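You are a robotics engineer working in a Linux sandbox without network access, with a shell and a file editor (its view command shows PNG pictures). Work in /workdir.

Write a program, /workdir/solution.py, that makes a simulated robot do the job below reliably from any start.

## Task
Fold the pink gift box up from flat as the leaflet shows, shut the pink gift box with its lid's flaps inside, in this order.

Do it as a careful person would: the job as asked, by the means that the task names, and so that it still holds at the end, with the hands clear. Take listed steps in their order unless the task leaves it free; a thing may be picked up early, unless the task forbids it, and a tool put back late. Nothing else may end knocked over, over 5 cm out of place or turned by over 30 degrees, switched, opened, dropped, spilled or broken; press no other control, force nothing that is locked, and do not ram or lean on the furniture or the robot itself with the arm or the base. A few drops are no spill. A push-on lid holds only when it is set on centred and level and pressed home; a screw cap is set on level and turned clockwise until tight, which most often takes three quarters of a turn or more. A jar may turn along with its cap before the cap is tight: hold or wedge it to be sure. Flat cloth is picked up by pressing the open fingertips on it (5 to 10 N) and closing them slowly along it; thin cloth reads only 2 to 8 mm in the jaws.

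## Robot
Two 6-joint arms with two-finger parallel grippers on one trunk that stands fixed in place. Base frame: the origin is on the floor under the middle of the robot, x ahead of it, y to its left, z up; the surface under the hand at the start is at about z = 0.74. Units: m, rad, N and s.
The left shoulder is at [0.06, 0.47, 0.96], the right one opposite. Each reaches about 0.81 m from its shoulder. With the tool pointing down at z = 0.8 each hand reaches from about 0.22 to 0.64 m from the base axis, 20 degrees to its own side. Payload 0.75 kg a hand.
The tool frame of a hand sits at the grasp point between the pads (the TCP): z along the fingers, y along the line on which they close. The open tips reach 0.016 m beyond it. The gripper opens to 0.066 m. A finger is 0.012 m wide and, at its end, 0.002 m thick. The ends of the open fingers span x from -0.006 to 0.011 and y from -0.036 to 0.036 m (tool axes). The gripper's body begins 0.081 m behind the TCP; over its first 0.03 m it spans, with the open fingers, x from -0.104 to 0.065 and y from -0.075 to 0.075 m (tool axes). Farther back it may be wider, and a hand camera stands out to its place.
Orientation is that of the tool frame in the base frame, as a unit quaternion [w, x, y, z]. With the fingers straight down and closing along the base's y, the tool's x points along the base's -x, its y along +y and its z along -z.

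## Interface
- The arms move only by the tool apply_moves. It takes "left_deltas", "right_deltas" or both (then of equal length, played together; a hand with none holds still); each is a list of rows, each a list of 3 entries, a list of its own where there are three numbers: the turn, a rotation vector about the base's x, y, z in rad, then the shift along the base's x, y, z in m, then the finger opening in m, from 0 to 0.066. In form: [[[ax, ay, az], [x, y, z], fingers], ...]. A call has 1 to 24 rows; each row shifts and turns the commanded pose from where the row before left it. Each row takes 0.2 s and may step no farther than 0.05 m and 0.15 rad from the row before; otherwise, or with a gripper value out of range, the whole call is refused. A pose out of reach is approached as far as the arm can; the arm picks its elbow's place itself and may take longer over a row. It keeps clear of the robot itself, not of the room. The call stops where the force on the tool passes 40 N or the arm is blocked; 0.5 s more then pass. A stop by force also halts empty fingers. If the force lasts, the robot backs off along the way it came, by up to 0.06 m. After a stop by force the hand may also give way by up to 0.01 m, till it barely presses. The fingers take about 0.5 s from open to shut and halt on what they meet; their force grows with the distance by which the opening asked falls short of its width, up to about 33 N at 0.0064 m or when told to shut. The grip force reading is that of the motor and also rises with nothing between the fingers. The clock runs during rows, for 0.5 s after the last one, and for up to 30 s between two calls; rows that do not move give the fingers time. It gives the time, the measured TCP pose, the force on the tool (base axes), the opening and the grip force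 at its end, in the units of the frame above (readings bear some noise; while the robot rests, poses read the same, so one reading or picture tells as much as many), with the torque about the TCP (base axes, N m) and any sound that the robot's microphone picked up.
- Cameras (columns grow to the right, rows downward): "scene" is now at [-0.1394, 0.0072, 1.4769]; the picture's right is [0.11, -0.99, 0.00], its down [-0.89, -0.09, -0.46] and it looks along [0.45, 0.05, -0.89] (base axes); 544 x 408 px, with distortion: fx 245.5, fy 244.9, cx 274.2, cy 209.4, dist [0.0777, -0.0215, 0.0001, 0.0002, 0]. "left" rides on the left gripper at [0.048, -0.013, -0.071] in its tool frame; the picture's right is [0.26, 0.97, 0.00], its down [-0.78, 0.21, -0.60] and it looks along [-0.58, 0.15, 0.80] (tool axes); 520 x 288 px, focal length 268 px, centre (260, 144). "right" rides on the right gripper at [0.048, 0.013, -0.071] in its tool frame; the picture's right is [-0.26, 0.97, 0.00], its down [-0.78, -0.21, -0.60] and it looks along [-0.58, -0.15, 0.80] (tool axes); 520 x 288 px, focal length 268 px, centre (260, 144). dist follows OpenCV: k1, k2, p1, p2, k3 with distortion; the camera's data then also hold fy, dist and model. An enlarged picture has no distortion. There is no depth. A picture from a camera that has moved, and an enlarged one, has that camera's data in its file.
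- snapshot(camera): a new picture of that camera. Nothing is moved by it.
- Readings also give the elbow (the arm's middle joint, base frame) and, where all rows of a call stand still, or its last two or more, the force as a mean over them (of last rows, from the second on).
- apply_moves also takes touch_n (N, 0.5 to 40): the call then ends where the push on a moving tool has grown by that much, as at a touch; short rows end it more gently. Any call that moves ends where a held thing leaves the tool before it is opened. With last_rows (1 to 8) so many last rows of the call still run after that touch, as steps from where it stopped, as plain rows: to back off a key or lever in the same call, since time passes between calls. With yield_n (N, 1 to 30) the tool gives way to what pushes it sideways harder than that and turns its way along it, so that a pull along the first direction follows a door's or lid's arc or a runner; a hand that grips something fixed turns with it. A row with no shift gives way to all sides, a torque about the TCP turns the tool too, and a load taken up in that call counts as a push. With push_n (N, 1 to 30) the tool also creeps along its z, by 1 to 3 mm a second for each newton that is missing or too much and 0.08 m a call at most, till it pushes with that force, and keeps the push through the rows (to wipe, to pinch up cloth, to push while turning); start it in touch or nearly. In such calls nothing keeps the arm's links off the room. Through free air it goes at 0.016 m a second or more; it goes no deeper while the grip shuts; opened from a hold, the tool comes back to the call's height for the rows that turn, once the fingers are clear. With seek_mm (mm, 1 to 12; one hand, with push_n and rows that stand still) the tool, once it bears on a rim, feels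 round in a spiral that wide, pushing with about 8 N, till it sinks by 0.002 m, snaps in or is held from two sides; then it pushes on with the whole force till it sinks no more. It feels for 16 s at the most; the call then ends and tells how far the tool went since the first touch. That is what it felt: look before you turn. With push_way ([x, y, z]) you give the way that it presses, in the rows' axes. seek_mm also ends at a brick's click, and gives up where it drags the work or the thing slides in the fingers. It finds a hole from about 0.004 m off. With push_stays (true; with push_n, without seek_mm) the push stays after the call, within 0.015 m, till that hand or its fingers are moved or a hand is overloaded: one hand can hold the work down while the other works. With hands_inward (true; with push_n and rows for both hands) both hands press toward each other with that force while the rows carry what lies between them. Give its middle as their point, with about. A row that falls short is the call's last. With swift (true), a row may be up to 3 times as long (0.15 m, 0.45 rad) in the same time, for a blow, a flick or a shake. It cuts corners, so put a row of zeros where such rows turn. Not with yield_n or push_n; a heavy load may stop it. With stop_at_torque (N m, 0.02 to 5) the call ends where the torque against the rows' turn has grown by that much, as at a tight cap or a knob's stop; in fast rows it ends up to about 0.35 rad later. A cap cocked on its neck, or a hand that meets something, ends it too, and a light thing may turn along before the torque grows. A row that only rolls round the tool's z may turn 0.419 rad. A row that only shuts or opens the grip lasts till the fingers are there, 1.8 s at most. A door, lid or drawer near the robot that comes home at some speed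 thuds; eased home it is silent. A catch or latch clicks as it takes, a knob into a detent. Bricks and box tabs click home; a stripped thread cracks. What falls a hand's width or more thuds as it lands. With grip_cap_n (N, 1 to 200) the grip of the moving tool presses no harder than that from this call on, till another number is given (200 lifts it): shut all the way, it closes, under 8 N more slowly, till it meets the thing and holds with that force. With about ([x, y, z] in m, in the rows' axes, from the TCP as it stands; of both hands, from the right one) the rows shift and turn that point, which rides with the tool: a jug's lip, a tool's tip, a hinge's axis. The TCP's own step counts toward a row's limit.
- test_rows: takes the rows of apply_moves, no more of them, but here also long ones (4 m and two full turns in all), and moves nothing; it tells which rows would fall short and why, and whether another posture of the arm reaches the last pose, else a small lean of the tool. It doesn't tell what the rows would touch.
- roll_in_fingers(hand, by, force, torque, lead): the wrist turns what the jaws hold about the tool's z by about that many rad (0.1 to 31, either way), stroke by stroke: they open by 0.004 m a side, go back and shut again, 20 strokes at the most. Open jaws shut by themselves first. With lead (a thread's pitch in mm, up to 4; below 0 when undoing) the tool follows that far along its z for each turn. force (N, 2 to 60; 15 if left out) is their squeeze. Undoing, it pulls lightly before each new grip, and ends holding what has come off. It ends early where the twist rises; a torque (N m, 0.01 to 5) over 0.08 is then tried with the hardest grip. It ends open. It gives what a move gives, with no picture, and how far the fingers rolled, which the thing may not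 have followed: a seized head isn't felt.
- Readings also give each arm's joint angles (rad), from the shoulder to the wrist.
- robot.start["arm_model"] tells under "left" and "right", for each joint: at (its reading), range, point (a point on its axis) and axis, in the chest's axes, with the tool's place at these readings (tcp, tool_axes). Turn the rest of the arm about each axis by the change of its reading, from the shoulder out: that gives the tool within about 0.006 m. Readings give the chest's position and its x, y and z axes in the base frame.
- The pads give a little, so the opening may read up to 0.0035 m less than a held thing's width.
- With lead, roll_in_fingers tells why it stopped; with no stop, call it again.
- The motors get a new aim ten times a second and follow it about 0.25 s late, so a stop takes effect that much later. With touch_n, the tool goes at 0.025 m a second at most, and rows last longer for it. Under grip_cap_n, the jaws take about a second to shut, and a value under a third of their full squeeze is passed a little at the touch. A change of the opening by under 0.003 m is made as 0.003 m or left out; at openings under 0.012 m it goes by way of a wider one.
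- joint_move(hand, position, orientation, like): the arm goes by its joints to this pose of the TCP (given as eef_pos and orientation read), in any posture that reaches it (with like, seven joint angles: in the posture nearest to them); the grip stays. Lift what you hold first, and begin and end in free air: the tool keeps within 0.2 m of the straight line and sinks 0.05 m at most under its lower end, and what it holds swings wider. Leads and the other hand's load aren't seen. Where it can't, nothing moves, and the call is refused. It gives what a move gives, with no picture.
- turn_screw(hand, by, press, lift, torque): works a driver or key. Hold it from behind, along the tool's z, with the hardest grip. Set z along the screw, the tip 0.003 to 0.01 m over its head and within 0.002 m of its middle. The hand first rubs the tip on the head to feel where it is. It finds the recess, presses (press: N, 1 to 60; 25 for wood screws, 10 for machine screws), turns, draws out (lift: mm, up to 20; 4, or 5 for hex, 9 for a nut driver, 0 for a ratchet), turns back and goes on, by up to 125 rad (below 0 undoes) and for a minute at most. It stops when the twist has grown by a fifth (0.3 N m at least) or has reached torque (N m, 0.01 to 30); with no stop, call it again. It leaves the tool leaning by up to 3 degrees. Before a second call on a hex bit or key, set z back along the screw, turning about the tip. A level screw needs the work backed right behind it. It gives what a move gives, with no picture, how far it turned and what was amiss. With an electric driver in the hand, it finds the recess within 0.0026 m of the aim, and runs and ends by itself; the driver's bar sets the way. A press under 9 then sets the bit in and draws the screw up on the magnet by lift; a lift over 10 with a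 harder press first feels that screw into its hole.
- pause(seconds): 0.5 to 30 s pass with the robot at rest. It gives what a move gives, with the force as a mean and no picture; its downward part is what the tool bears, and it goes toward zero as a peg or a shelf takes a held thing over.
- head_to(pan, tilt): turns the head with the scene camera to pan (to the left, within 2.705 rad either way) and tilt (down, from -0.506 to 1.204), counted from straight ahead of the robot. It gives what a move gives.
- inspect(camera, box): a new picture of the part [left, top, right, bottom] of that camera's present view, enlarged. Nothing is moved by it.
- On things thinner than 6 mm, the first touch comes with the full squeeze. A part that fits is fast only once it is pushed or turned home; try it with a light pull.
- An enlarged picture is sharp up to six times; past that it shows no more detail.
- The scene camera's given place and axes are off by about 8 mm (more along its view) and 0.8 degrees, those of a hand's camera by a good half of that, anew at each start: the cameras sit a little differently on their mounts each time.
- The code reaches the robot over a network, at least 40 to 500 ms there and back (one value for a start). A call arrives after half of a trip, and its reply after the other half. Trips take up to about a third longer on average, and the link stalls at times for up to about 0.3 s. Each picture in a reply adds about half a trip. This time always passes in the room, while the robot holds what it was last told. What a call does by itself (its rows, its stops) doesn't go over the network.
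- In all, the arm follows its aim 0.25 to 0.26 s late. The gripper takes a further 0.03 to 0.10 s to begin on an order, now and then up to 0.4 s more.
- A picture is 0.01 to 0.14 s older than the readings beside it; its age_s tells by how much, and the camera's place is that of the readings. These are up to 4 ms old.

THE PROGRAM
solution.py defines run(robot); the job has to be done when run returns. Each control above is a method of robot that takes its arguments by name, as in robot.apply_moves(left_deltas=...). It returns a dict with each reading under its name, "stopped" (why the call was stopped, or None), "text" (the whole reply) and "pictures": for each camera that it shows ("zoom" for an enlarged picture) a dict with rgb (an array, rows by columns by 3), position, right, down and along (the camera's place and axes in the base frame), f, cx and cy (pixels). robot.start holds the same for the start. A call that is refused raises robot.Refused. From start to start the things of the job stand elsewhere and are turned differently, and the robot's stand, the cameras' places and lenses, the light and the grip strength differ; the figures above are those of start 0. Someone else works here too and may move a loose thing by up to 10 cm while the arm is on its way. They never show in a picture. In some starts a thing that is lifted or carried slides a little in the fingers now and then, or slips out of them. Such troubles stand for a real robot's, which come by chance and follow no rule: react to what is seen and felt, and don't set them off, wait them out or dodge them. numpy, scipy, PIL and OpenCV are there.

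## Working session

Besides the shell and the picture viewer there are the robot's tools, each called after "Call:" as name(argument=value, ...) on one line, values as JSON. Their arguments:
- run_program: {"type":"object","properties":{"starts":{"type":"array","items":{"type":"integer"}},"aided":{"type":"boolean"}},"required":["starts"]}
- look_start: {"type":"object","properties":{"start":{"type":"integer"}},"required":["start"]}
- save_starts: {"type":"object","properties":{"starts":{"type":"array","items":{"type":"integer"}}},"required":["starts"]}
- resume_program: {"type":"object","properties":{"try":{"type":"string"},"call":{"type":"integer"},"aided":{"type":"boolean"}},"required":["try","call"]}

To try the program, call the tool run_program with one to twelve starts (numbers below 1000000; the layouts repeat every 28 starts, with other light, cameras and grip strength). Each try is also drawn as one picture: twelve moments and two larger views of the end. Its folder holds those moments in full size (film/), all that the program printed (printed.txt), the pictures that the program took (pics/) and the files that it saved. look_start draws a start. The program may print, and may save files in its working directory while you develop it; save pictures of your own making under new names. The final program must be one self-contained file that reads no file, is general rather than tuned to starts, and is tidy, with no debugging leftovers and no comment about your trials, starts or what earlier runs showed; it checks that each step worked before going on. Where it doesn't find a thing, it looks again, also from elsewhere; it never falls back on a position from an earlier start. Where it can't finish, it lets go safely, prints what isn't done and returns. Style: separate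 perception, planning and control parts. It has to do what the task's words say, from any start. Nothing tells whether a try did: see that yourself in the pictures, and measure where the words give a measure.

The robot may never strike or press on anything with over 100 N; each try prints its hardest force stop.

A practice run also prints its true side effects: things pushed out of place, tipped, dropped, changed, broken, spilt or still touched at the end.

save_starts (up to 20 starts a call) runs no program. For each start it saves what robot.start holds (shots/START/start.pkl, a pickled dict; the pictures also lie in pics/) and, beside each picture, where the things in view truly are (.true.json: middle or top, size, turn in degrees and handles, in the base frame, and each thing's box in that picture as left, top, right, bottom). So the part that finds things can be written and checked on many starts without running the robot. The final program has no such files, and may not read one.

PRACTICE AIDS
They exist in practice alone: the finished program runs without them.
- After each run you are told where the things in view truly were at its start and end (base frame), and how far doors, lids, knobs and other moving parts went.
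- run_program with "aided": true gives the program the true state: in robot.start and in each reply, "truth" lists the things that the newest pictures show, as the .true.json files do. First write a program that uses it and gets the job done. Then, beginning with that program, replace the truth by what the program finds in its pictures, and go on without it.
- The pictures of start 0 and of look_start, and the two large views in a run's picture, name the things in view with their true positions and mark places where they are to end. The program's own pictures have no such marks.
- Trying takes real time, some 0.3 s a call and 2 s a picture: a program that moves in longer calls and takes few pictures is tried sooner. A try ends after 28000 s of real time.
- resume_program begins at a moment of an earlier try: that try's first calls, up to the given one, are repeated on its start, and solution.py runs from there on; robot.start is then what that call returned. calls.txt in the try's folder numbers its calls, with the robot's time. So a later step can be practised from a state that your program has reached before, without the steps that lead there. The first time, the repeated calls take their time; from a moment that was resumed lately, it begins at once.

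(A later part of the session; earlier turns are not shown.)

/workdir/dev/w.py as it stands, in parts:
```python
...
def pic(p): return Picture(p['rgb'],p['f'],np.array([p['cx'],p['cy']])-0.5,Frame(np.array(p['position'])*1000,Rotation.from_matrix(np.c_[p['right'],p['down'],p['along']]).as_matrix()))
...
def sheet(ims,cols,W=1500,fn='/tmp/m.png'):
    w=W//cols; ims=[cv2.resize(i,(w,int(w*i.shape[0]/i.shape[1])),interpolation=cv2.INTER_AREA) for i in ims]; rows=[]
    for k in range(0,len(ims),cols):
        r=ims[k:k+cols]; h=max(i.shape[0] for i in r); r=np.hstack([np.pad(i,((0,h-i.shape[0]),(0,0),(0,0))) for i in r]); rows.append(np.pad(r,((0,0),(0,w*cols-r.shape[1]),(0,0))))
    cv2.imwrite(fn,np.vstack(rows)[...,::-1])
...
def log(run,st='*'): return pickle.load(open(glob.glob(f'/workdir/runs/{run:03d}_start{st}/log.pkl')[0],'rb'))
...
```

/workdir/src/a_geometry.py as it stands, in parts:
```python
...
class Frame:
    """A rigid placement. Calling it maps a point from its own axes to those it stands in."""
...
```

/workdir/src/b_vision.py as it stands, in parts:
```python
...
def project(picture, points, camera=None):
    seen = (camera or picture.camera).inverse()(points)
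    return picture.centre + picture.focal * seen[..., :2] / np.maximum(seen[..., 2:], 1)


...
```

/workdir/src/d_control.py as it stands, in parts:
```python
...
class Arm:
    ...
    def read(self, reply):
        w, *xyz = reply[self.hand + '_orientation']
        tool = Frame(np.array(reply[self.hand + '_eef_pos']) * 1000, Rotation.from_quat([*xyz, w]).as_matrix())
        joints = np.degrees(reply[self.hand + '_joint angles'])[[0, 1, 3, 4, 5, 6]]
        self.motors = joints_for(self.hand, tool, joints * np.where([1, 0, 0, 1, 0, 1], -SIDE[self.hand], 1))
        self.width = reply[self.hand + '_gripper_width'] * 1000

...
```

```bash
cd /workdir; ls runs | tr '\n' ' '; cat dev/e1{1,2,3,4,5}.py | head -150; cat dev/dry.py
```

```text
002_start1 003_start0 004_start0 005_start0 006_start0 007_start0 008_start0 009_start0 010_start0 011_start0 012_start0 013_start0 014_start0 015_start0 016_start0 017_start0 018_start0 019_start0 020_start0 021_start0 022_start0 023_start0 024_start0 025_start0 026_start0 027_start0 028_start0 029_start0 030_start0 031_start0 032_start0 033_start0 034_start0 035_start0 036_start0 037_start0 038_start0 039_start0 040_start0 041_start0 042_start0 043_start0 044_start0 045_start0 046_start0 047_start0 048_start0 049_start0 050_start0 051_start0 052_start0 053_start0 054_start0 055_start0 056_start0 057_start0 057_start1 057_start5 058_start0 058_start2 058_start5 059_start1 059_start3 def main(c):
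    P,V=c.P,c.V; c.hand('right'); c.locate(); h='right'; a=c.arm[h]
    def pose(al,r,w,ln,off=0,dz=0):
        H=P(-91.5,-45,1.5); out=V(-1,0,0); axis=np.cross(out,UP)
        R=Rv(axis*rad(al-90))@lean(90+np.degrees(c.mem['box'][2]),ln); d=out*np.cos(rad(al))+UP*np.sin(rad(al))
        return H+d*r/1000+UP*dz+out*off-0.016*R[:,2],R,w
    c.call('pause',seconds=30); c.hand(h,'held')
    c.go(right=(a.p+V(-0.015,0,0.0),a.R,0.066),wait=2); c.go(right=(a.p+V(-0.01,0,0.04),)); c.hand(h,'off'); c.call('pause',seconds=30); c.hand(h,'later')
    for top in (125,146):
        c.locate()
        c.go(right=pose(95,70,0.066,42,0.012),joint=True,free=True,wait=2)
        c.go(right=pose(95,24,0.066,42,0.012),free=True); c.go(right=pose(95,24,0,42),wait=3); c.show(h); c.hand(h)
        c.go(right=[pose(al,24,0,42,dz=0.002) for al in np.linspace(95,top,6)[1:]],wait=1,may_stop=True); c.show(h); c.hand(h,str(top))
        c.go(right=(a.p+V(-0.015,0,0.005),a.R,0.066),wait=2); c.go(right=(a.p+V(-0.01,0,0.05),)); c.hand(h,'off')
def hold(c,h,p,R,F=15):
    a=c.arm[h]
    c.go(**{h:tipto(p+UP*0.06,R,0)},joint=True,free=True,wait=1); c.go(**{h:tipto(p+UP*0.02,R,0)},free=True)
    c.go(**{h:tipto(p+UP*0.003,R,0)},step=0.006); a.push=-F*UP; c.go(**{h:(None,)}); c.show(h,'hold')
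def main(c):
    P,V=c.P,c.V; c.hand('right'); c.locate(); h='right'; a=c.arm[h]; yaw=np.degrees(c.mem['box'][2])
    R=lean(90+yaw,22)
    c.go(right=tipto(P(-115,-45,80),R,0),joint=True,free=True,wait=2)
    hold(c,'left',P(10,40,3),lean(-70+yaw,35))
    def arc(al,r=32,o=5): return tipto(P(-91.5-r*np.cos(rad(al))-o*np.sin(rad(al)),-45,3+r*np.sin(rad(al))-o*np.cos(rad(al))),R,0)
    c.go(right=arc(50),free=True)
    for top,t in ((160,0),(178,0),(178,20)):
        c.go(right=[arc(al) for al in np.linspace(70,top,9)],step=0.012,may_stop=True); c.show(h); c.hand(h,str(top))
        if t: c.call('pause',seconds=t)
        c.go(right=[arc(al,35) for al in np.linspace(top,55,5)]); c.hand(h,'off')
    c.go(right=tipto(P(-115,-110,70),R,0),free=True)
    def ear(al,r=35,o=6): return tipto(P(-91.5+r*np.sin(rad(al))-o*np.cos(rad(al)),-73.2-r*np.cos(rad(al))-o*np.sin(rad(al)),22),R,0)
    c.go(right=ear(-25),free=True)
    for top in (120,150):
        c.go(right=[ear(al) for al in np.linspace(0 if top==120 else 50,top,9)],step=0.012,may_stop=True); c.show(h); c.zoom(P(-50,-50,0),0.15,str(top))
        c.go(right=[ear(al) for al in np.linspace(top,30,5)]); c.zoom(P(-50,-50,0),0.15,'off')
def main(c):
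    P,V=c.P,c.V; relocate(c)
    drag(c,(0.42,-0.065,0))
    pinch(c,'right',P(91.5,-45,0),V(1,0,0),43.3,V(0,1,0),name='RS'); relocate(c)
    pinch(c,'right',P(0,-126.4,0),V(0,-1,0),41.6,V(1,0,0),name='IW',top=36); relocate(c)
    pinch(c,'left',P(87,205,0),V(1,0,0),35,V(0,-1,0),name='RLW',margin=1); relocate(c)
    pinch(c,'left',P(0,262.7,0),V(0,1,0),35,V(1,0,0),name='LF',margin=0); relocate(c)
def tools(c,h,H,out,toward,ln):
    a=c.arm[h]; axis=np.cross(out,UP)
    R1=lean(np.degrees(np.arctan2(toward[1],toward[0])),0); sd=np.sign(R1[:,1]@out)
    Rof=lambda b:Rv(axis*rad(b))@Rv(np.cross(toward,UP)*rad(ln))@R1
    low=lambda R:0.016*R[:,2]+0.006*np.sign(-R[2,0])*min(1,abs(R[2,0])*10)*R[:,0]
    def pose(b,I,w,cmd=None,s=-1): R=Rof(b); return I-low(R)-s*sd*w/2*R[:,1],R,w if cmd is None else cmd
    tips=lambda:[a.p+low(a.R)+s*sd*a.width/2*a.R[:,1] for s in (-1,1)]
    return a,pose,tips
def ang(c,h,n):
    p=c.snap(h); c.keep(p,h[0]); return c.truth().get(n,{}).get('now')
def one(c,h,H,out,L,toward,ln,n,F=10,margin=0.3):
    a,pose,tips=tools(c,h,H,out,toward,ln)
    w0=0.066 if L>40 else (L+27)/1000; d=w0*1000-L-5
    I=H-out*d/1000; b0=-7; z0=w0*np.sin(rad(-b0))
    c.go(**{h:pose(b0,I+UP*0.04,w0)},joint=True,free=True,wait=1); c.go(**{h:pose(b0,I+UP*0.022,w0)},free=True)
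    c.go(**{h:pose(b0,I+UP*(z0+0.001),w0)},step=0.006)
    a.push=-F*UP; c.go(**{h:(None,)}); ti,to=tips(); z_out=to[2]; I=np.r_[ti[:2],z_out+0.003]
    c.go(**{h:[pose(b,I+UP*max(0,w0*np.sin(rad(-b))-0.003),w0) for b in (-4,-1,2)]}); ti,to=tips(); z_in=ti[2]; I=ti
    b_now=np.degrees(np.arcsin((to[2]-ti[2])/a.width)); bs=np.degrees(np.arcsin((z_out+margin/1000-z_in)/w0)); b=2
    for k in range(3):
        b+=bs-b_now; c.go(**{h:pose(b,I,w0)},turn=0.04); ti,to=tips(); b_now=np.degrees(np.arcsin((to[2]-ti[2])/a.width))
        if abs(b_now-bs)<0.3: break
    w1=(L+9)/1000
    c.go(**{h:pose(b,I,w0-0.008,w1)},wait=3); ti,to=tips()
    s='zo %.1f zi %.1f | shut w %.1f f %.1f dzi %.1f dzo %.1f'%((z_out-.74)*1e3,(z_in-.74)*1e3,a.width*1000,c.r[h+'_finger_force'],(ti[2]-z_in)*1e3,(to[2]-z_out)*1e3); ang(c,h,n)
    I=np.r_[ti[:2],z_in]; w=a.width
    c.go(**{h:[pose(x,I,w,w1) for x in (b+3,b+6,b+10)]}); c.say('one',n,F,margin,s,'| w %.1f f %.1f'%(a.width*1000,c.r[h+'_finger_force']),'ANGLE',ang(c,h,n))
    c.go(**{h:pose(b+2,I,w,w1)}); a.push=0*UP; c.go(**{h:pose(b+2,I+UP*0.004,w,w0)},wait=1); c.go(**{h:pose(b,I+UP*0.04,w,w0)},free=True); relocate(c)
def two(c,h,H,out,L,toward,ln,n,Fz=4,Fx=6,b=-7):
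    a,pose,tips=tools(c,h,H,out,toward,ln); w=0.066
    E=H+out*L/1000; T=lambda x,z:pose(b,E+out*x/1000+UP*z/1000,w,s=1)
    c.go(**{h:T(6,35)},joint=True,free=True,wait=1); c.go(**{h:T(6,15)},free=True); c.go(**{h:T(6,1)},step=0.006)
    a.push=-8*UP; c.go(**{h:(None,)}); to=tips()[1]; z=(to[2]-0.74)*1000; s=str(c.local(to))
    a.push=-Fz*UP-Fx*out; c.go(**{h:T(-4,z)},step=0.003); s+=str(c.local(tips()[1])); ang(c,h,n)
    a.push=-Fx*out; c.go(**{h:[T(-4,z+2),T(-4,z+6),T(-5,z+12)]}); c.say('two',n,Fz,Fx,b,s,c.local(tips()[1]),'ANGLE',ang(c,h,n))
    a.push=0*UP; c.go(**{h:[T(6,z+10),T(6,35)]},free=True)
def main(c):
    P,V=c.P,c.V; relocate(c); c.angles()
    c.go(right=(c.arm['right'].p+[0,-0.08,0.02],))
    for m in (0.3,-0.3): one(c,'left',P(87,205,0),V(1,0,0),35,V(0,-1,0),5,'right lid wing',margin=m)
    for m in (0.3,-0.3): one(c,'right',P(91.5,-50,0),V(1,0,0),43.3,V(0,1,0),19,'right side',margin=m)
    hold(c,'left',P(30,20,3),lean(-70,35),12)
    for Fz,Fx,b in ((4,6,-7),(2,3,-7),(4,10,-7)):
        two(c,'right',P(91.5,-50,0),V(1,0,0),43.3,V(0,1,0),30,'right side',Fz,Fx,b); relocate(c)
    c.angles()
def main(c):
    P,V=c.P,c.V
    pair(c,0,91.5,43.3,goal=(0.395,0.055,0)); c.say(c.mem['box'])
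    hold(c,'right',P(0,-140,3),(azim(V(0,1,0)),25),13); ear(c,'left',1); ear(c,'left',-1,goal=(0.395,-0.055,0)); relocate(c); c.say(c.mem['box'])
    hold(c,'left',P(0,150,3),(azim(V(0,-1,0)),25),13); ear(c,'right',1); ear(c,'right',-1); leave(c,'left'); c.zoom(P(0,0,0),0.25)
"""kinematic dry run of src with ideal outcomes: python3 dev/dry.py [x y yaw handedness]"""
exec(open('/workdir/dev/w.py').read())
from scipy.spatial import cKDTree
def cloud(lo,hi,d=12):
    g=np.stack(np.meshgrid(*[np.linspace(a,b,max(2,int((b-a)/d)+1)) for a,b in zip(lo,hi)]),-1).reshape(-1,3); return g[((g==lo)|(g==hi)).any(1)]
PARTS=dict(rail=cloud((-22,-75,-111),(22,75,-81)),d405=cloud((-104,-22,-125),(-22,22,-81)),cam=cloud((22,-28,-110),(65,28,-66)),wrist=cloud((-32,-32,-235),(32,32,-111)))
BODY=np.vstack(list(PARTS.values())); PN=[k for k,v in PARTS.items() for _ in v]+['finger']*200
def fingers(w): return np.array([[3.5+sx*(4.9+k*14),s*(w/2+t*(2+k*26)),16-97*k] for s in(-1,1) for k in np.linspace(0,1,12) for sx in(-1,1) for t in(0,1)])
class Fake:
    Refused=ValueError
    def __init__(s):
        s.start=start(0)[0]; s.q={h:rjoints(s.start,h) for h in HANDS}; s.w=dict.fromkeys(HANDS,66.); s.t=s.n=0; s.worst={}; s.job=None
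    def note(s,k,v,x=''): s.worst[k]=min(s.worst.get(k,(1e9,)),(round(float(v)),s.where+x))
    def apply_moves(s,**k):
        f=sys._getframe(1); names=[]
        while f: names.append((f.f_code.co_name,f.f_lineno,f.f_code.co_filename)); f=f.f_back
        s.where='/'.join([f'{a}:{b}' for a,b,c in names if 'e_job' in c and a not in('go','together','work')][:3]).replace('grip_from_above','gfa'); s.n+=1; N=len(next(iter(k.values()))); assert N<=24; s.t+=0.7+0.2*N
        for i in range(N):
            for h in HANDS:
                if h+'_deltas' in k:
                    t,d,w=k[h+'_deltas'][i]; assert length(t)<=0.15 and length(d)<=0.05 and 0<=w<=0.066
                    T=tool_frame(h,s.q[h]); q=joints_for(h,Frame(T.origin+np.array(d)*1000,from_vector(np.degrees(t))@T.axes),s.q[h]); s.note('jump',-np.abs(q-s.q[h]).max()); s.q[h]=q; s.w[h]=w*1000
                    s.note('q1',69-q[1]); s.note('q2',q[2]); s.note('q4',q[4])
            T={h:tool_frame(h,s.q[h]) for h in HANDS}; P={h:T[h](np.vstack([BODY,fingers(s.w[h])])) for h in HANDS}
            if length(T[LEFT].origin-T[RIGHT].origin)<330: d,j=cKDTree(P[LEFT]).query(P[RIGHT]); m=d.argmin(); s.note('hands',d[m],f'[{PN[j[m]]},{PN[m]},{i+1}/{N}]')
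            for h in HANDS:
                B=T[h](BODY); m=B[:,0]>305
                if m.any(): s.note('table',B[m,2].min()-740)
                if h+'_deltas' in k: Q=s.job.place(Shape(s.job.folds).points); d=cKDTree(Q).query(P[h] if 'travel' in s.where and s.job.arms[LID].aim.tip[2]>0 else B)[0]; s.note('box',d.min() if 'travel' in s.where or not s.job.motion.arms[h].holding else 99,f'[{h[0]}{PN[d.argmin()]}]')
                s.note('plate',np.hypot(np.maximum(P[h][:,0]-180,0),np.maximum(P[h][:,2]-830,0)).min()); s.note('leaflet',(600+0.5*(P[h][:,2]-740)-P[h][:,0]).min())
        r=dict(text='click',stopped=None)
        for h in HANDS:
            T=tool_frame(h,s.q[h]); q=Rotation.from_matrix(T.axes).as_quat(); j=np.zeros(7); j[[0,1,3,4,5,6]]=np.radians(s.q[h])*([-1,1,1,-1,1,-1] if h==LEFT else 1)
            r.update({h+'_eef_pos':T.origin/1000,h+'_orientation':[q[3],*q[:3]],h+'_joint angles':j,h+'_gripper_width':max(s.w[h],2)/1000})
        return r
PLAY*=0; STIFFNESS=STIFFNESS*1e6
A=[float(x) for x in sys.argv[1:]] or [480,-45,10,1]
LIM=dict(jump=-16,q1=2,q2=27,q4=12,hands=22,table=14,box=16,plate=15,leaflet=5)
class Dry(Job):
    def track(s): pass
    def read_creases(s,h): pass
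    def calibrate(s):
        s.place=Frame.level((A[0],A[1],740),A[2])@Frame(ZERO,np.diag([1,A[3],1])); s.edge=319
        s.motion.swing({arm: Pose(np.array([370, SIDE[hand] * 330, TABLE_Z + 200]), DOWN, OPEN) for hand, arm in s.motion.arms.items()})
        for hand, arm in s.motion.arms.items():
            aside = arm.aim
            for pose in calibration_poses(hand): s.motion.swing({arm: pose})
            s.motion.swing({arm: aside}); s.arms[SIDE[hand]*s.place.handedness]=arm
    def next_step(s):
        w={k:v for k,v in R.worst.items() if v[0]<LIM[k]}
        if w: print(getattr(s,'name',''),'|',*[f'{k}={v[0]}@{v[1]}' for k,v in w.items()])
        R.worst={}; st=super().next_step(); s.name=st and st[0]; return st
    def retreat(s):
        import traceback; print([f'{f.name}:{f.lineno}' for f in traceback.extract_tb(sys.exc_info()[2]) if 'e_job' in f.filename],{h:q.round() for h,q in R.q.items()}); sys.exit()
R=Fake(); J=Dry(R); R.job=J; J.work(); print('calls',R.n,'t %.0f'%R.t)
```

```bash
cd /workdir; cat > dev/film.py <<'EOF'
"""film RUN START FROM TO [cam] [cols]: sheet of logged pictures"""
exec(open('/workdir/dev/w.py').read())
r,st,a,b=map(int,sys.argv[1:5]); cam=sys.argv[5] if len(sys.argv)>5 else 'scene'; cols=int(sys.argv[6]) if len(sys.argv)>6 else 3; crop=float(sys.argv[7]) if len(sys.argv)>7 else 0
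ims=[]
for e in log(r,st):
    if a<=e['n']<=b and 'pic' in e and cam in (e['cam'],'all'):
        im=np.ascontiguousarray(cv2.imdecode(e['pic']['rgb'],1)[...,::-1])
        if crop and e['cam']=='scene':
            o,ax=e['belief'][:2]; c=project(pic(e['pic']),Frame(o,ax)(np.array([0,float(sys.argv[8]) if len(sys.argv)>8 else 0,30]))); w=im.shape[1]*crop; im=cv2.getRectSubPix(im,(int(w),int(w*0.75)),tuple(map(float,c))); im=cv2.resize(im,(544,408),interpolation=cv2.INTER_CUBIC)
        cv2.putText(im,str(e['n']),(5,22),0,0.8,(255,255,0),2); ims.append(im)
sheet(ims,cols); print(len(ims))
EOF
python3 dev/film.py 59 3 244 256 scene 3 0.5 -50; grep -l "inner wall\|IW" runs/02[6-9]*/printed.txt runs/03[0-3]*/printed.txt 2>/dev/null; grep -n "def roll\|def front\|def lock" -r dev/*.py
```

```text
7
dev/prim.py:110:def front(c,X0=-10,lift=0.065):
dev/prim.py:154:def rollsign(az,t,way): return max((90,-90),key=lambda r:-lean(az,t,r)[:,0]@way)
dev/prim.py:167:def frontcarry(c,h,goal):
dev/prim_ok.py:110:def front(c,X0=-10,lift=0.065):
dev/prim_ok.py:154:def rollsign(az,t,way): return max((90,-90),key=lambda r:-lean(az,t,r)[:,0]@way)
dev/prim_ok.py:167:def frontcarry(c,h,goal):
```

View /tmp/m.png

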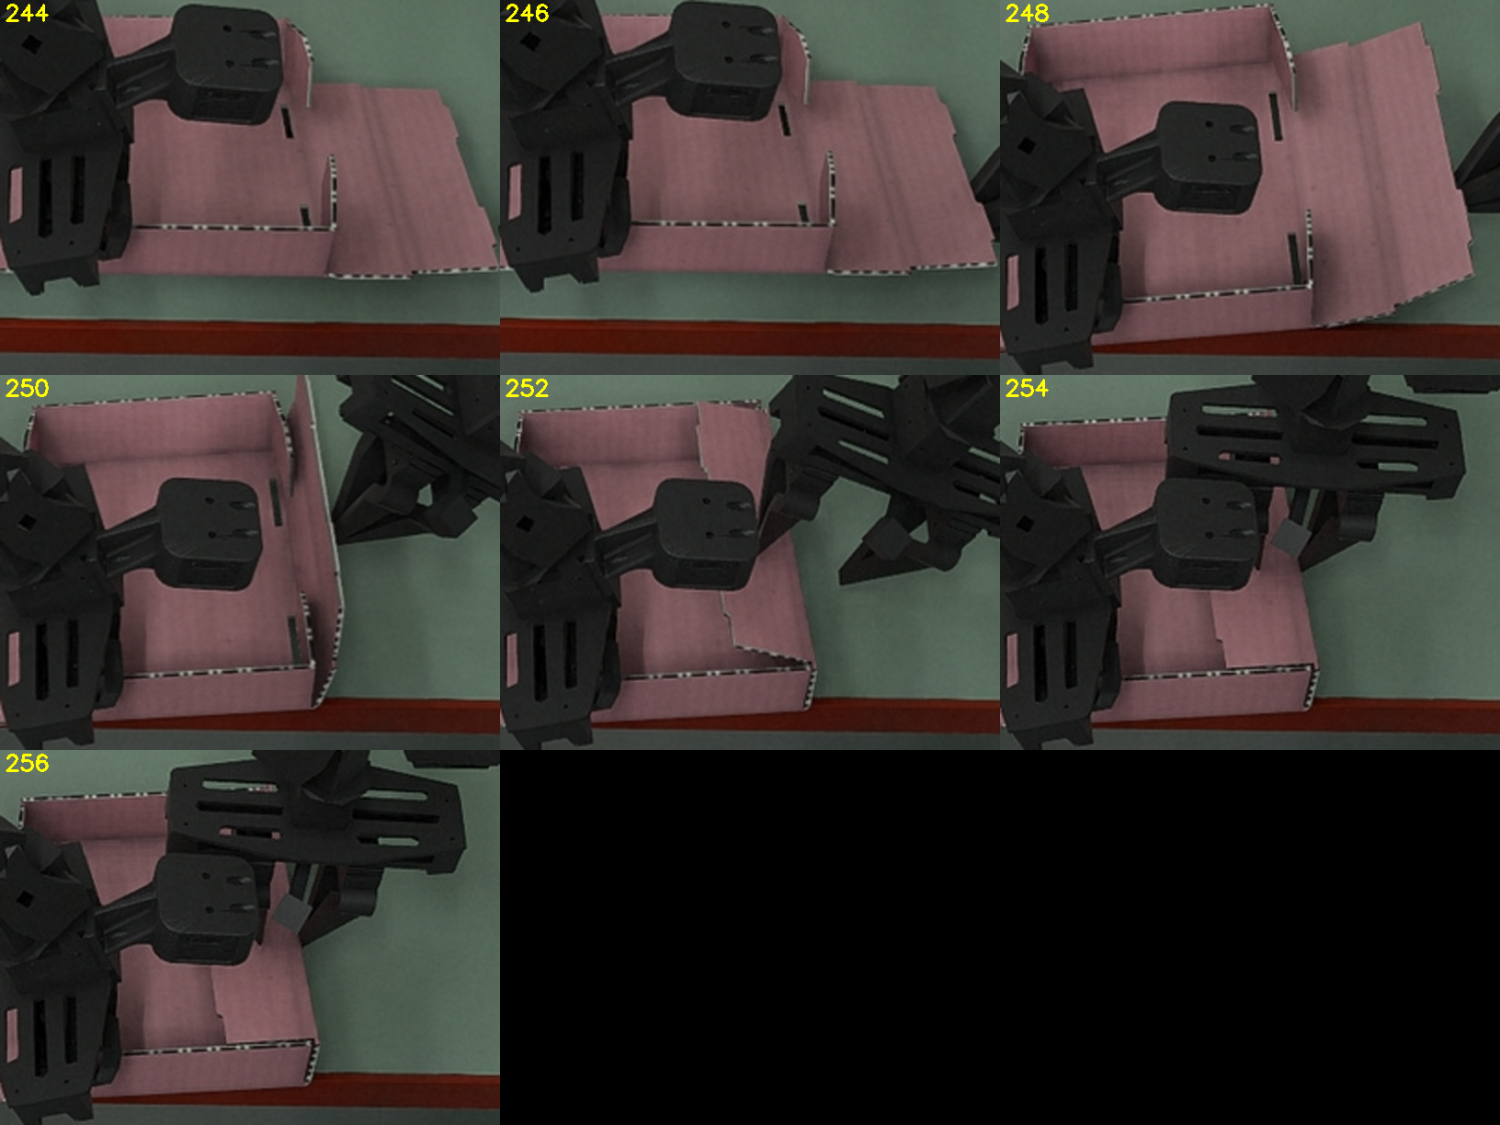

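```bash
cd /workdir; sed -n 105,153p dev/prim.py; for r in 028 029 030 031 032 033; do echo "### $r"; ls runs/${r}_start0 | tr '\n' ' '; cat runs/${r}_start0/out.txt 2>/dev/null | tail -22 | cut -c1-220; done
```

```text
    letgo(c,h,0.03,0.05); c.hand(h,'off')
def wallgrip(c,h,X,Y,L,lam=20,r=18):
    P,V=c.P,c.V; f=Flap(P(X,Y,1.5),V(np.sign(X),0,0),L,V(0,1 if h=='right' else -1,0),(lam,lam))
    o=f.out*0.006; f.fit(c,h,lambda:[up(f.grip(90,r,shift=o),0.05),f.grip(90,r)])
    come(c,h,f.grip(90,r,0.05,o),0.045); c.go(**{h:[f.grip(90,r,0.025,o/2),f.grip(90,r)]},wait=3); c.show(h,'wall')
def front(c,X0=-10,lift=0.065):
    P,V=c.P,c.V; h='right'; g='left'
    f=Flap(P(X0,-76.6,1.5),V(0,-1,0),91,V(1,0,0),(0,0)); p0,R0=fk(g,c.arm[g].qd)
    inner=lambda y,z,b,w=0.0:tipto(f.at(-y,z-1.5),f.R(b),w,-f.sd)
    tilt=lambda k:(p0+UP*lift*k+V(0.183-np.sqrt(0.183**2-(lift*k)**2),0,0),)
    come(c,h,inner(-110,15,-52),0.05); c.go(left=[tilt(0.5),tilt(1)],step=0.02); c.hand(h,'lifted')
    c.go(right=inner(-73,15,-52),step=0.015); c.go(right=[inner(-71,30,-52),inner(-66,42,-50)],left=[tilt(0.6),tilt(0)],step=0.012); c.hand(h,'down')
    c.go(right=[inner(-74*np.cos(rad(a)),74*np.sin(rad(a)),b) for a,b in ((45,-50),(60,-45),(75,-40),(90,-35))],step=0.015); c.hand(h,'90')
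    def over(ph,b,w=None,rho=30):
        y,z=3+rho*np.sin(rad(ph))+1.5*-np.cos(rad(ph)),45+rho*np.cos(rad(ph))+1.5*np.sin(rad(ph))
        return inner(y,z,b,(y+1.5)/np.cos(rad(b))/1000 if w is None else w)
    c.go(right=[over(25,-30,0.02),over(50,-25,0.045),over(70,-25,0.055),over(90,-25,0.055)],step=0.012); c.hand(h,'flat'); c.zoom(P(0,-50,20),0.17)
    c.go(right=[over(105,-25),over(120,-20),over(135,-13)],step=0.007); c.hand(h,'135'); c.show(h)
    c.go(right=[over(150,-6),over(165,0),over(180,0,rho=26)],step=0.007,wait=2); c.hand(h,'180'); c.show(h)
    c.go(right=(None,None,0),wait=4); c.hand(h,'shut'); c.show(h)

def lidframe(c,bw,psi):
    H=c.P(0,76.6+43*np.cos(rad(bw)),1.5+43*np.sin(rad(bw))); es=c.V(0,np.cos(rad(psi)),np.sin(rad(psi))); ed=c.V(0,-np.sin(rad(psi)),np.cos(rad(psi)))
    return lambda X,s,d:H+(c.V(X,0,0)+es*s+ed*d)/1000
def curlgeo(f,a0,deep):
    pt=lambda a,r:np.array([r*np.cos(rad(a))+1.5*np.sin(rad(a)),r*np.sin(rad(a))-1.5*np.cos(rad(a))-1.5])
    E=pt(a0,f.L); u=E[0]-np.sqrt(66**2+deep**2-E[1]**2)
    deep0=deep
    def bw(a):
        deep=np.interp(a,(a0,100),(deep0,deep0-3))
        D=pt(a,f.L)-[u,0]; n=np.linalg.norm(D); b=np.degrees(np.arctan2(D[1],D[0])-np.arcsin(min(1,deep/n)))
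        if a<=90+b: return b,np.sqrt(n*n-deep*deep)
        D=pt(a,f.L-deep)-[u,0]; return np.degrees(np.arctan2(D[1],D[0])),np.linalg.norm(D)
    def pose(a,w=None,du=0,dz=0):
        b,ww=bw(a); return tipto(f.at(u+du,1.5+dz),f.R(b,a),(ww if w is None else w)/1000,-f.sd)
    return bw,pose
def curl(c,h,f,a0,a1,deep,F=15,T=1,near=False,fit=True):
    a=c.arm[h]; bw,pose=curlgeo(f,a0,deep); As=np.linspace(a0,a1,int((a1-a0)/10)+1)
    if fit: f.fit(c,h,lambda:[pose(a0,du=10,dz=40)]+[pose(x) for x in As])
    if near: c.go(**{h:pose(a0,du=10,dz=10)},step=0.02,free=True)
    else: come(c,h,pose(a0,du=10,dz=6),0.05)
    c.go(**{h:[pose(a0,du=-3,dz=4),pose(a0,du=-3)]},step=0.006); a.push=-F*UP; c.go(**{h:pose(a0,du=-3)},wait=1); c.go(**{h:pose(a0,62.5,-3)},wait=1); c.hand(h,'pin')
    way=[pose(x,min(62.5,bw(x)[1]-3),-3) for x in As]; k=len(way)//2
    c.go(**{h:way[:k]},lag=1,turn=0.07); c.hand(h,'%d'%As[k-1]); c.go(**{h:way[k:]},wait=5*T,lag=1,turn=0.07); c.hand(h,'%d'%a1); c.show(h,side=-f.sd)
    rest=0.65*(a1-25); a.push=-4*UP; c.go(**{h:[pose(x,du=-3,dz=1) for x in np.linspace(a1,max(a0,rest-10),8)]},lag=2,turn=0.14); a.push=0*UP
    c.go(**{h:pose(max(a0,rest-10),66,3,8)},step=0.01,lag=2); c.hand(h,'rest'); return rest

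def wallhold(c,X=10):
    hold(c,'right',c.P(X,-58,42),lean(azim(c.V(0,1,0)),50,180),13)
### 028
calls.txt film film.png log.pkl out.txt pics printed.txt solution.py v121_r.png v124_r.png v128_r.png v133_r.png v136_r.png v140_r.png v151_r.png v154_r.png v156_r.png v158_r.png v159_z.png v161_r.png v163_r.png v165_r.png v170_z.png 128 off box [0.388, -0.048, 0.742] 1.0 0 LBE=80 LS=77 RBE=85 RFE=84 RS=74
128 ear -1 0.27
133 grip box [0.384, -0.049, 0.742] 0.0 0 LBE=80 LFE=2 LS=90 RBE=85 RS=74
135  r tip [-81.4 -32.7  30.1] err [-2.1  8.8  2.9] rot [ 3.3  0.8 -0.1] F [-1.8  2.2 -0.3] w 2.0 
136 over box [0.381, -0.053, 0.746] 0.0 1 BW=-2 LBE=80 LFE=155 LS=85 lid=4 RBE=85 RFE=84 RS=74
140 off box [0.381, -0.053, 0.742] 0.0 0 BW=-1 LBE=80 LFE=84 LS=77 lid=1 RBE=85 RFE=84 RS=74
142 [0.381, -0.051, 0.006006566197232372]
142 left lean (25, 25) 0.25
146 wall l tip [-91.6  27.4  19.7] err [-0.2 -2.6  0.2] rot [-0.1 -0.6 -0.5] F [-6.8  8.8  1.7] w 1.8 
151 lifted box [0.39, -0.051, 0.778] 1.0 20 LBE=80 LFE=84 LS=67 RBE=85 RFE=84 RLW=10 RS=74
154 down box [0.385, -0.046, 0.749] 2.0 1 BW=-1 FW=27 IW=7 LBE=80 LFE=84 LS=88 RBE=85 RLW=10 RS=74 WT=8
156 90 box [0.385, -0.044, 0.743] 3.0 1 FW=80 IW=5 LBE=80 LFE=88 LS=87 RBE=85 RLW=10 RS=74 WT=6
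158 flat box [0.386, -0.041, 0.742] 3.0 0 FW=90 IW=13 LBE=80 LFE=92 LS=88 RBE=85 RLW=10 RS=82 WT=69
159  box [0.386, -0.041, 0.741] 3.0 0 FW=90 IW=13 LBE=80 LFE=92 LS=88 RBE=85 RLW=10 RS=83 WT=69
161 135 box [0.386, -0.041, 0.741] 3.0 0 FW=88 IW=14 LBE=80 LFE=94 LS=89 RBE=85 RLW=10 RS=92 WT=87
161  r tip [ -6.6 -49.1  41.9] err [ 2.9 15.  20. ] rot [ 2.3 -1.8  0.5] F [-12.9 -10.   25.4] w 30.0 
163 180 box [0.386, -0.041, 0.741] 3.0 0 FW=88 IW=16 LBE=80 LFE=94 LS=89 RBE=85 RLW=10 RS=92 WT=87
163  r tip [ -9.5 -47.9  43.8] err [-0.5 26.2 24.7] rot [ 3.8 -2.9  1. ] F [ 2.7 12.3 15. ] w 28.8 
165 shut box [0.386, -0.042, 0.741] 3.0 0 FW=87 IW=21 LBE=80 LFE=93 LS=88 RBE=85 RLW=10 RS=92 WT=85
165  r tip [ -9.3 -50.2  43.1] err [-0.3 24.  24.1] rot [ 3.4 -2.9  0.8] F [-0.9  6.7 14.6] w 25.8 
166 !! right hand : row 1 (row 1: the arm can't take that pose from this posture; short by 0.0 m and 0.052 rad)
170  box [0.38, -0.047, 0.741] 1.0 0 FW=49 IW=9 LBE=80 LFE=87 LS=77 RBE=85 RFE=86 RLW=10 RS=74 WT=49
### 029
calls.txt film film.png log.pkl out.txt pics printed.txt solution.py v162_l.png v164_l.png v166_l.png v168_l.png v170_l.png v172_l.png v174_l.png v176_l.png v178_l.png 162 pressed box [0.386, -0.041, 0.741] 3.0 0 IW=14 LBE=80 LS=89 RS=92 WT=87
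164 47 box [0.386, -0.041, 0.741] 3.0 0 IW=7 LBE=80 LS=88 RS=87 WT=80
164  r tip [ -1.7 -55.7  39.9] err [7.9 0.8 4.5] rot [ 0.2 -1.3 -0.6] F [ 5.7  3.6 -2.3] w 54.7 
166 55 box [0.386, -0.041, 0.742] 3.0 0 IW=6 LBE=80 LFE=90 LS=88 RS=84 WT=71
166  r tip [ -2. -57.  46.] err [ 7.6 -0.5  2.6] rot [ 0.2 -1.4 -0.4] F [ 6.7  5.2 -4.7] w 54.7 
168 47 box [0.385, -0.042, 0.741] 2.0 0 IW=9 LBE=80 LS=89 RS=89 WT=85
168  r tip [ -3.6 -57.3  36.7] err [ 6.1 -0.8  1.3] rot [ 0.2 -0.9 -0.7] F [-1.9 -1.4  5.6] w 55.2 
170 38 box [0.385, -0.042, 0.741] 2.0 0 IW=15 LBE=80 LS=89 RS=92 WT=92
170  r tip [ -3.5 -57.9  29.5] err [ 6.2 -1.4  3.1] rot [ 0.2 -0.8 -0.3] F [-1.3 -3.   9.9] w 55.0 
172 open box [0.385, -0.042, 0.741] 2.0 0 FW=91 IW=15 LBE=80 LFE=90 LS=89 RS=92 WT=92
174 up box [0.385, -0.042, 0.741] 2.0 0 FW=91 IW=15 LBE=80 LFE=90 LS=90 RS=92 WT=93
176 view box [0.398, -0.052, 0.741] -5.0 0 FW=91 IW=11 LBE=80 LFE=90 LS=92 RS=92 WT=96
178 25 box [0.399, -0.054, 0.741] -5.0 0 FW=91 IW=22 LBE=80 LFE=90 LS=92 RS=92 WT=97
178  r tip [ -1.2 -54.6  21. ] err [8.3 3.3 4.5] rot [ 0.7 -1.6 -0.3] F [-3.7 -4.6  6.5] w 50.3 
### 030
calls.txt film film.png log.pkl out.txt pics printed.txt solution.py v173_l.png v175_l.png v178_z.png 173 25 box [0.385, -0.043, 0.741] 2.0 0 FW=91 IW=20 LBE=80 LS=89 RBE=85 RLW=10 RS=92 WT=92
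173  r tip [ -7.6 -59.6  28.1] err [1.9 3.9 4.4] rot [ 0.6 -1.5  0.5] F [-7.7 -7.6 10.2] w 49.1 
175 40 box [0.384, -0.044, 0.742] 1.0 0 FW=90 IW=29 LBE=80 LS=90 RBE=85 RLW=10 RS=90 WT=95
175  r tip [ -9.5 -57.7  23.7] err [0.  5.8 4. ] rot [ 0.4 -1.3  0.9] F [-7.9 -5.3  6.5] w 40.5 
176 !! stopped in row 4 (right hand): the held thing left the tool; the commanded pose is now the measured one
176 ValueError: stopped
178  box [0.383, -0.044, 0.742] 2.0 0 FW=90 IW=42 LBE=80 LS=90 RBE=85 RLW=10 RS=90 WT=97
### 031
calls.txt film film.png log.pkl out.txt pics printed.txt solution.py v179_l.png v181_l.png v183_l.png v185_l.png v188_l.png v192_z.png 177 !! stopped in row 4 (right hand): the held thing left the tool; the commanded pose is now the measured one
179 55 box [0.385, -0.042, 0.742] 2.0 0 FW=90 IW=42 LBE=80 LS=90 RBE=85 RLW=10 RS=90 WT=98
179  r tip [ -7.5 -56.7  20.8] err [1.9 8.6 3.9] rot [ 0.9 -1.1  0.7] F [-9.  -7.   7.8] w 29.7 
181 70 box [0.386, -0.041, 0.742] 3.0 0 FW=90 IW=58 LBE=80 LS=90 RBE=85 RLW=10 RS=90 WT=97
181  r tip [ -6.6 -58.4  19.4] err [2.6 9.3 4.4] rot [ 1.2 -1.5  0.7] F [-6.1 -4.1  5.3] w 21.0 
183 85 box [0.386, -0.041, 0.741] 3.0 0 FW=90 IW=60 LBE=80 LS=90 RBE=85 RLW=10 RS=90 WT=96
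183  r tip [ -7.5 -58.5  19.2] err [ 1.5 12.9  5.5] rot [ 1.9 -1.6  0.3] F [-5.4 -4.   5.8] w 19.9 
185 shut box [0.386, -0.041, 0.741] 3.0 0 FW=89 IW=61 LBE=80 LS=90 RBE=85 RLW=10 RS=90 WT=96
185  r tip [ -7.4 -58.7  19.2] err [ 1.6 12.8  5.5] rot [ 1.8 -1.6  0.3] F [-5.5 -3.6  6.1] w 19.7 
188  box [0.386, -0.041, 0.741] 3.0 0 FW=89 IW=62 LFE=90 LS=90 RBE=85 RLW=10 RS=90 WT=96
192  box [0.388, -0.053, 0.741] 4.0 0 FW=52 IW=34 LBE=80 LFE=87 LS=77 RBE=85 RFE=86 RLW=10 RS=75 WT=57
### 032
calls.txt film film.png log.pkl out.txt pics printed.txt solution.py v183_l.png v185_l.png v187_l.png v189_l.png v191_l.png v193_l.png v195_l.png v198_l.png v202_z.png 181 [ -6.5 -69.   18.2]
183 shut box [0.389, -0.037, 0.742] 4.0 0 FW=90 IW=60 LBE=80 LS=90 RS=90 WT=97
183  r tip [ -2.2 -55.6  19.4] err [3.9 2.8 0.4] rot [ 0.7 -1.1  1. ] F [-8.4 -9.8  4.5] w 19.7 
185 -10 box [0.39, -0.037, 0.742] 4.0 0 FW=88 IW=71 LBE=80 LS=89 RS=89 WT=90
185  r tip [  0.7 -57.1  21.1] err [6.7 2.5 1.3] rot [ 0.  -1.4  0.5] F [ 6.2  5.7 -1.6] w 17.4 
187 -16 box [0.39, -0.037, 0.742] 4.0 0 FW=89 IW=96 LBE=80 LS=89 RS=88 WT=74
187  r tip [  2.2 -60.5  22.5] err [8.3 0.5 1.9] rot [-0.1 -1.3  0.3] F [ 7.7  6.6 -2.3] w 13.2 
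189 0 box [0.391, -0.036, 0.741] 4.0 0 FW=91 IW=100 LBE=80 LS=89 RS=88 WT=71
189  r tip [ -0.2 -57.7  20.4] err [5.6 4.7 2.2] rot [ 0.8 -1.4  0.6] F [-8.1 -9.7  6.2] w 12.7 
191 6 box [0.392, -0.035, 0.741] 5.0 0 FW=91 IW=110 LBE=80 LS=88 RS=88 WT=70
191  r tip [  0.4 -59.   18.8] err [6.4 3.8 1.3] rot [ 0.5 -1.1  0.9] F [-1.4 -2.3  8.2] w 9.4 
193 -10 box [0.39, -0.038, 0.742] 4.0 0 FW=90 IW=118 LBE=80 LS=88 RS=88 WT=62
193  r tip [  0.6 -61.6  21.3] err [6.6 3.  2.4] rot [ 0.  -1.5 -0. ] F [ 7.5  8.7 -2. ] w 9.2 
195 0 box [0.391, -0.037, 0.742] 4.0 0 FW=91 IW=105 LBE=80 LS=88 RS=88 WT=75
195  r tip [ -0.9 -61.1  18.8] err [5.2 3.3 0.6] rot [ 0.7 -1.   0.6] F [ -8.5 -10.2   7. ] w 8.4 
198  box [0.391, -0.037, 0.741] 4.0 0 FW=90 IW=106 LFE=90 LS=88 RS=88 WT=75
202  box [0.391, -0.037, 0.742] 4.0 0 FW=90 IW=104 LBE=80 LFE=90 LS=88 RBE=85 RLW=10 RS=88 WT=75
### 033
calls.txt film film.png log.pkl out.txt pics printed.txt solution.py v209_r.png v211_r.png v217_r.png v219_r.png v225_r.png v227_r.png v229_z.png 209 10 box [0.391, -0.037, 0.742] 4.0 0 FW=90 IW=104 LBE=80 LFE=90 LS=88 RBE=85 RLW=10 RS=88 WT=75
209  r tip [ -7.6 -78.1  37.4] err [ -6.9  -5.2 -11.5] rot [-1.4  1.1  0.3] F [-1.9 -1.5  2.6] w 0.0 
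211 off box [0.391, -0.037, 0.742] 4.0 0 FW=90 IW=104 LBE=80 LFE=90 LS=88 RBE=85 RLW=10 RS=88 WT=75
217 22 box [0.391, -0.037, 0.744] 4.0 2 BW=-1 FW=90 IW=104 LBE=80 LFE=90 LS=88 RBE=85 RLW=10 RS=88 WT=75
217  r tip [ -2.  -74.2  44.6] err [-1.8 -1.3 -4.4] rot [-0.2  0.2  0.1] F [ 6.5  5.3 23.8] w 0.0 
219 off box [0.39, -0.041, 0.742] 4.0 0 FW=90 IW=104 LBE=80 LFE=90 LS=88 RBE=85 RLW=10 RS=88 WT=75
225 22 box [0.39, -0.042, 0.758] 4.0 13 BW=-1 FW=90 IW=103 LBE=80 LFE=90 LS=88 RBE=85 RLW=10 RS=88 WT=75
225  r tip [ 46.5 -85.9  43. ] err [ -2.4 -12.8  -5.9] rot [-1.   0.5  0.2] F [ 2.6  0.7 23.2] w 0.0 
227 off box [0.387, -0.044, 0.742] 3.0 0 FW=90 IW=103 LBE=80 LFE=90 LS=88 RBE=85 RLW=10 RS=88 WT=76
229  box [0.387, -0.044, 0.742] 3.0 0 FW=90 IW=103 LBE=80 LFE=90 LS=88 RBE=85 RLW=10 RS=88 WT=76
```

```bash
cd /workdir; for r in 029 030 031 032 033 034 035; do echo "### $r"; head -3 runs/${r}_start0/calls.txt | cut -c1-150; awk '/^def main/{p=1} p' runs/${r}_start0/solution.py | awk '/^def run/{exit} 1' | cut -c1-330; done; tail -n 12 runs/034_start0/out.txt | cut -c1-200
```

```text
### 029
1 1.3 s head_to
2 1.5 s snapshot
3 5.5 s apply_moves
def main(c):
    P,V=c.P,c.V; h='right'; a=c.arm[h]
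    f=Flap(P(-10,-76.6,1.5),V(0,-1,0),91,V(1,0,0),(0,0))
    inner=lambda y,z,b,w=0.0:tipto(f.at(-y,z-1.5),f.R(b),w,-f.sd)
    c.hand('left','pressed')
    for z in (47,55,47,38):
        c.go(right=inner(45,z,-25,0.055),step=0.007,wait=3); c.hand('left',str(z)); c.show(h)
    p,R=fk('left',c.arm['left'].qd); c.go(left=(p,R,0.03),wait=2); c.hand('left','open'); c.go(left=(p+UP*0.05,),free=True); c.hand('left','up')
    c.go(left=tipto(P(-20,20,50),lean(-90,40),0.066),joint=True); c.hand('left','view')
    c.go(right=inner(42,25,-20,0.05),step=0.007,wait=3); c.hand('left','25'); c.show(h)
### 030
1 1.3 s head_to
2 1.5 s snapshot
3 5.5 s apply_moves
def main(c):
    P,V=c.P,c.V; h='right'; a=c.arm[h]; c.mem['box']=[0.385,-0.042,rad(2.3)]
    f=Flap(P(-10,-76.6,1.5),V(0,-1,0),91,V(1,0,0),(0,0))
    inner=lambda y,z,b,w=0.0:tipto(f.at(-y,z-1.5),f.R(b),w,-f.sd)
    def down(t,b,d=31,gap=0):
        y,z=6.8+d*np.cos(rad(t))+1.5*np.sin(rad(t)),44.5-d*np.sin(rad(t))+1.5*np.cos(rad(t))
        return inner(y,z,b,(y+1.5+gap)/np.cos(rad(b))/1000)
    for t,b,gap in ((25,-22,8),(40,-18,4),(55,-12,2),(70,-5,0),(85,0,0)):
        c.go(right=down(t,b,gap=gap),step=0.005,turn=0.05,wait=3); c.hand('left',str(t)); c.show(h)
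    c.go(right=(None,None,0),wait=4); c.hand('left','shut'); c.show(h)
    letgo(c,'left'); c.hand('left'); letgo(c,'right'); c.go(left=tipto(P(-50,200,150),DOWN),right=tipto(P(-50,-200,150),DOWN),joint=True); c.zoom(P(0,-20,20),0.17)
### 031
1 1.3 s head_to
2 1.5 s snapshot
3 5.5 s apply_moves
def main(c):
    P,V=c.P,c.V; h='right'; a=c.arm[h]; c.mem['box']=[0.385,-0.042,rad(2.3)]
    f=Flap(P(-10,-76.6,1.5),V(0,-1,0),91,V(1,0,0),(0,0))
    inner=lambda y,z,b,w=0.0:tipto(f.at(-y,z-1.5),f.R(b),w,-f.sd)
    def down(t,b,d=31,gap=0):
        y,z=6.8+d*np.cos(rad(t))+1.5*np.sin(rad(t)),44.5-d*np.sin(rad(t))+1.5*np.cos(rad(t))
        return inner(y,z,b,(y+1.5+gap)/np.cos(rad(b))/1000)
    for t,b,gap in ((55,-12,2),(70,-5,0),(85,0,0)):
        c.go(right=down(t,b,gap=gap),step=0.005,turn=0.05,wait=3); c.hand('left',str(t)); c.show(h)
    c.go(right=(None,None,0),wait=4); c.hand('left','shut'); c.show(h)
    letgo(c,'left'); c.hand('left'); letgo(c,'right'); c.go(left=tipto(P(-50,200,150),DOWN),right=tipto(P(-50,-200,150),DOWN),joint=True); c.zoom(P(0,-20,20),0.17)
### 032
1 1.3 s head_to
2 1.5 s snapshot
3 5.5 s apply_moves
def main(c):
    P,V=c.P,c.V; h='right'; a=c.arm[h]
    f=Flap(P(-10,-76.6,1.5),V(0,-1,0),91,V(1,0,0),(0,0))
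    O=a.tip(f.sd)+UP*0.000; c.say(c.local(O))
    def rock(b,w): p=tipto(O,f.R(b),w,f.sd); return p[0],p[1],0.0
    c.go(right=rock(-4,a.width),wait=3); c.hand('left','shut'); c.show(h)
    for b in (-10,-16,0,6,-10,0):
        c.go(right=rock(b,a.width),turn=0.04,wait=2); c.hand('left',str(b)); c.show(h)
    letgo(c,'left'); c.hand('left'); letgo(c,'right'); c.go(left=tipto(P(-50,200,150),DOWN),right=tipto(P(-50,-200,150),DOWN),joint=True); c.zoom(P(0,-20,20),0.17)
### 033
1 1.3 s head_to
2 1.5 s snapshot
3 5.5 s apply_moves
def main(c):
    P,V=c.P,c.V; h='right'; a=c.arm[h]; c.locate()
    R=lean(90+np.degrees(c.mem['box'][2]),5)
    for X,F in ((0,10),(0,22),(50,22)):
        hold(c,h,P(X,-73,46),R,F); c.go(right=(None,),wait=3); c.hand(h,str(F)); c.show(h); leave(c,h,0.04); c.hand(h,'off')
    c.go(right=tipto(P(-50,-200,150),DOWN),joint=True); c.zoom(P(0,-50,20),0.1)
### 034
1 1.3 s head_to
2 1.5 s snapshot
3 5.5 s apply_moves
def main(c):
    P,V=c.P,c.V; h='right'; a=c.arm[h]; c.locate()
    R=lean(90+np.degrees(c.mem['box'][2]),50); p=P(0,-76.6+20,46)
    c.go(right=tipto(p+UP*0.05,R,0),joint=True,free=True,wait=1); c.go(right=tipto(p+UP*0.015,R,0),free=True)
    for z in (0,-6,-12,-18):
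        c.go(right=tipto(p+UP*z/1000,R,0),step=0.004,wait=2,may_stop=True); c.hand(h,str(z)); c.show(h)
    leave(c,h,0.04); c.hand(h,'off')
    c.go(right=tipto(P(-50,-200,150),DOWN),joint=True); c.zoom(P(0,-50,20),0.1)
### 035
1 1.3 s head_to
2 1.5 s snapshot
3 5.5 s apply_moves
def main(c):
    P,V=c.P,c.V; c.locate()
    wallgrip(c,'right',-91.5,-10,43); carry(c,'right',(0.407,-0.195,0)); letgo(c,'right'); relocate(c); c.say(c.mem['box'])
    pair(c,205,87,35,dY=30,T=2,top=110,tl=22,goal=(0.347,-0.15,0)); c.say(c.mem['box'])
    lidflap(c); letgo(c,'left'); c.zoom(P(0,100,20),0.25)
234 0 box [0.387, -0.044, 0.742] 3.0 0 FW=90 IW=103 LBE=80 LFE=90 LS=88 RBE=85 RLW=10 RS=88 WT=76
234  r tip [  1.  -55.6  47.7] err [0.9 1.  1.7] rot [ 0.   0.  -0.3] F [-4.9 -3.4  5. ] w 0.0 
236 -6 box [0.388, -0.044, 0.742] 3.0 0 FW=89 IW=98 LBE=80 LFE=90 LS=89 RBE=85 RLW=10 RS=89 WT=80
236  r tip [  2.3 -52.9  45.3] err [2.  3.7 5.2] rot [ 0.3 -0.2 -0.3] F [-6.5 -5.2  7.4] w 0.0 
237 !! heard: click, click
238 -12 box [0.388, -0.044, 0.741] 3.0 0 FW=91 IW=98 LBE=80 LFE=91 LS=89 RBE=85 RLW=10 RS=89 WT=81
238  r tip [  3.  -51.   44.4] err [ 2.5  5.5 10.2] rot [ 0.9 -0.2 -0.6] F [-6.5 -5.1 14. ] w 0.0 
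240 -18 box [0.388, -0.043, 0.741] 3.0 0 FW=91 IW=92 LBE=80 LFE=91 LS=89 RBE=85 RLW=10 RS=89 WT=87
240  r tip [  4.7 -48.9  43.1] err [ 4.1  7.6 14.7] rot [ 1.6 -0.1 -0.7] F [-9.7 -7.4 20.4] w 0.0 
242 off box [0.388, -0.044, 0.742] 3.0 0 FW=89 IW=91 LBE=80 LFE=90 LS=89 RBE=85 RLW=10 RS=89 WT=88
244  box [0.388, -0.044, 0.742] 3.0 0 FW=89 IW=91 LBE=80 LFE=90 LS=89 RBE=85 RLW=10 RS=89 WT=88
```

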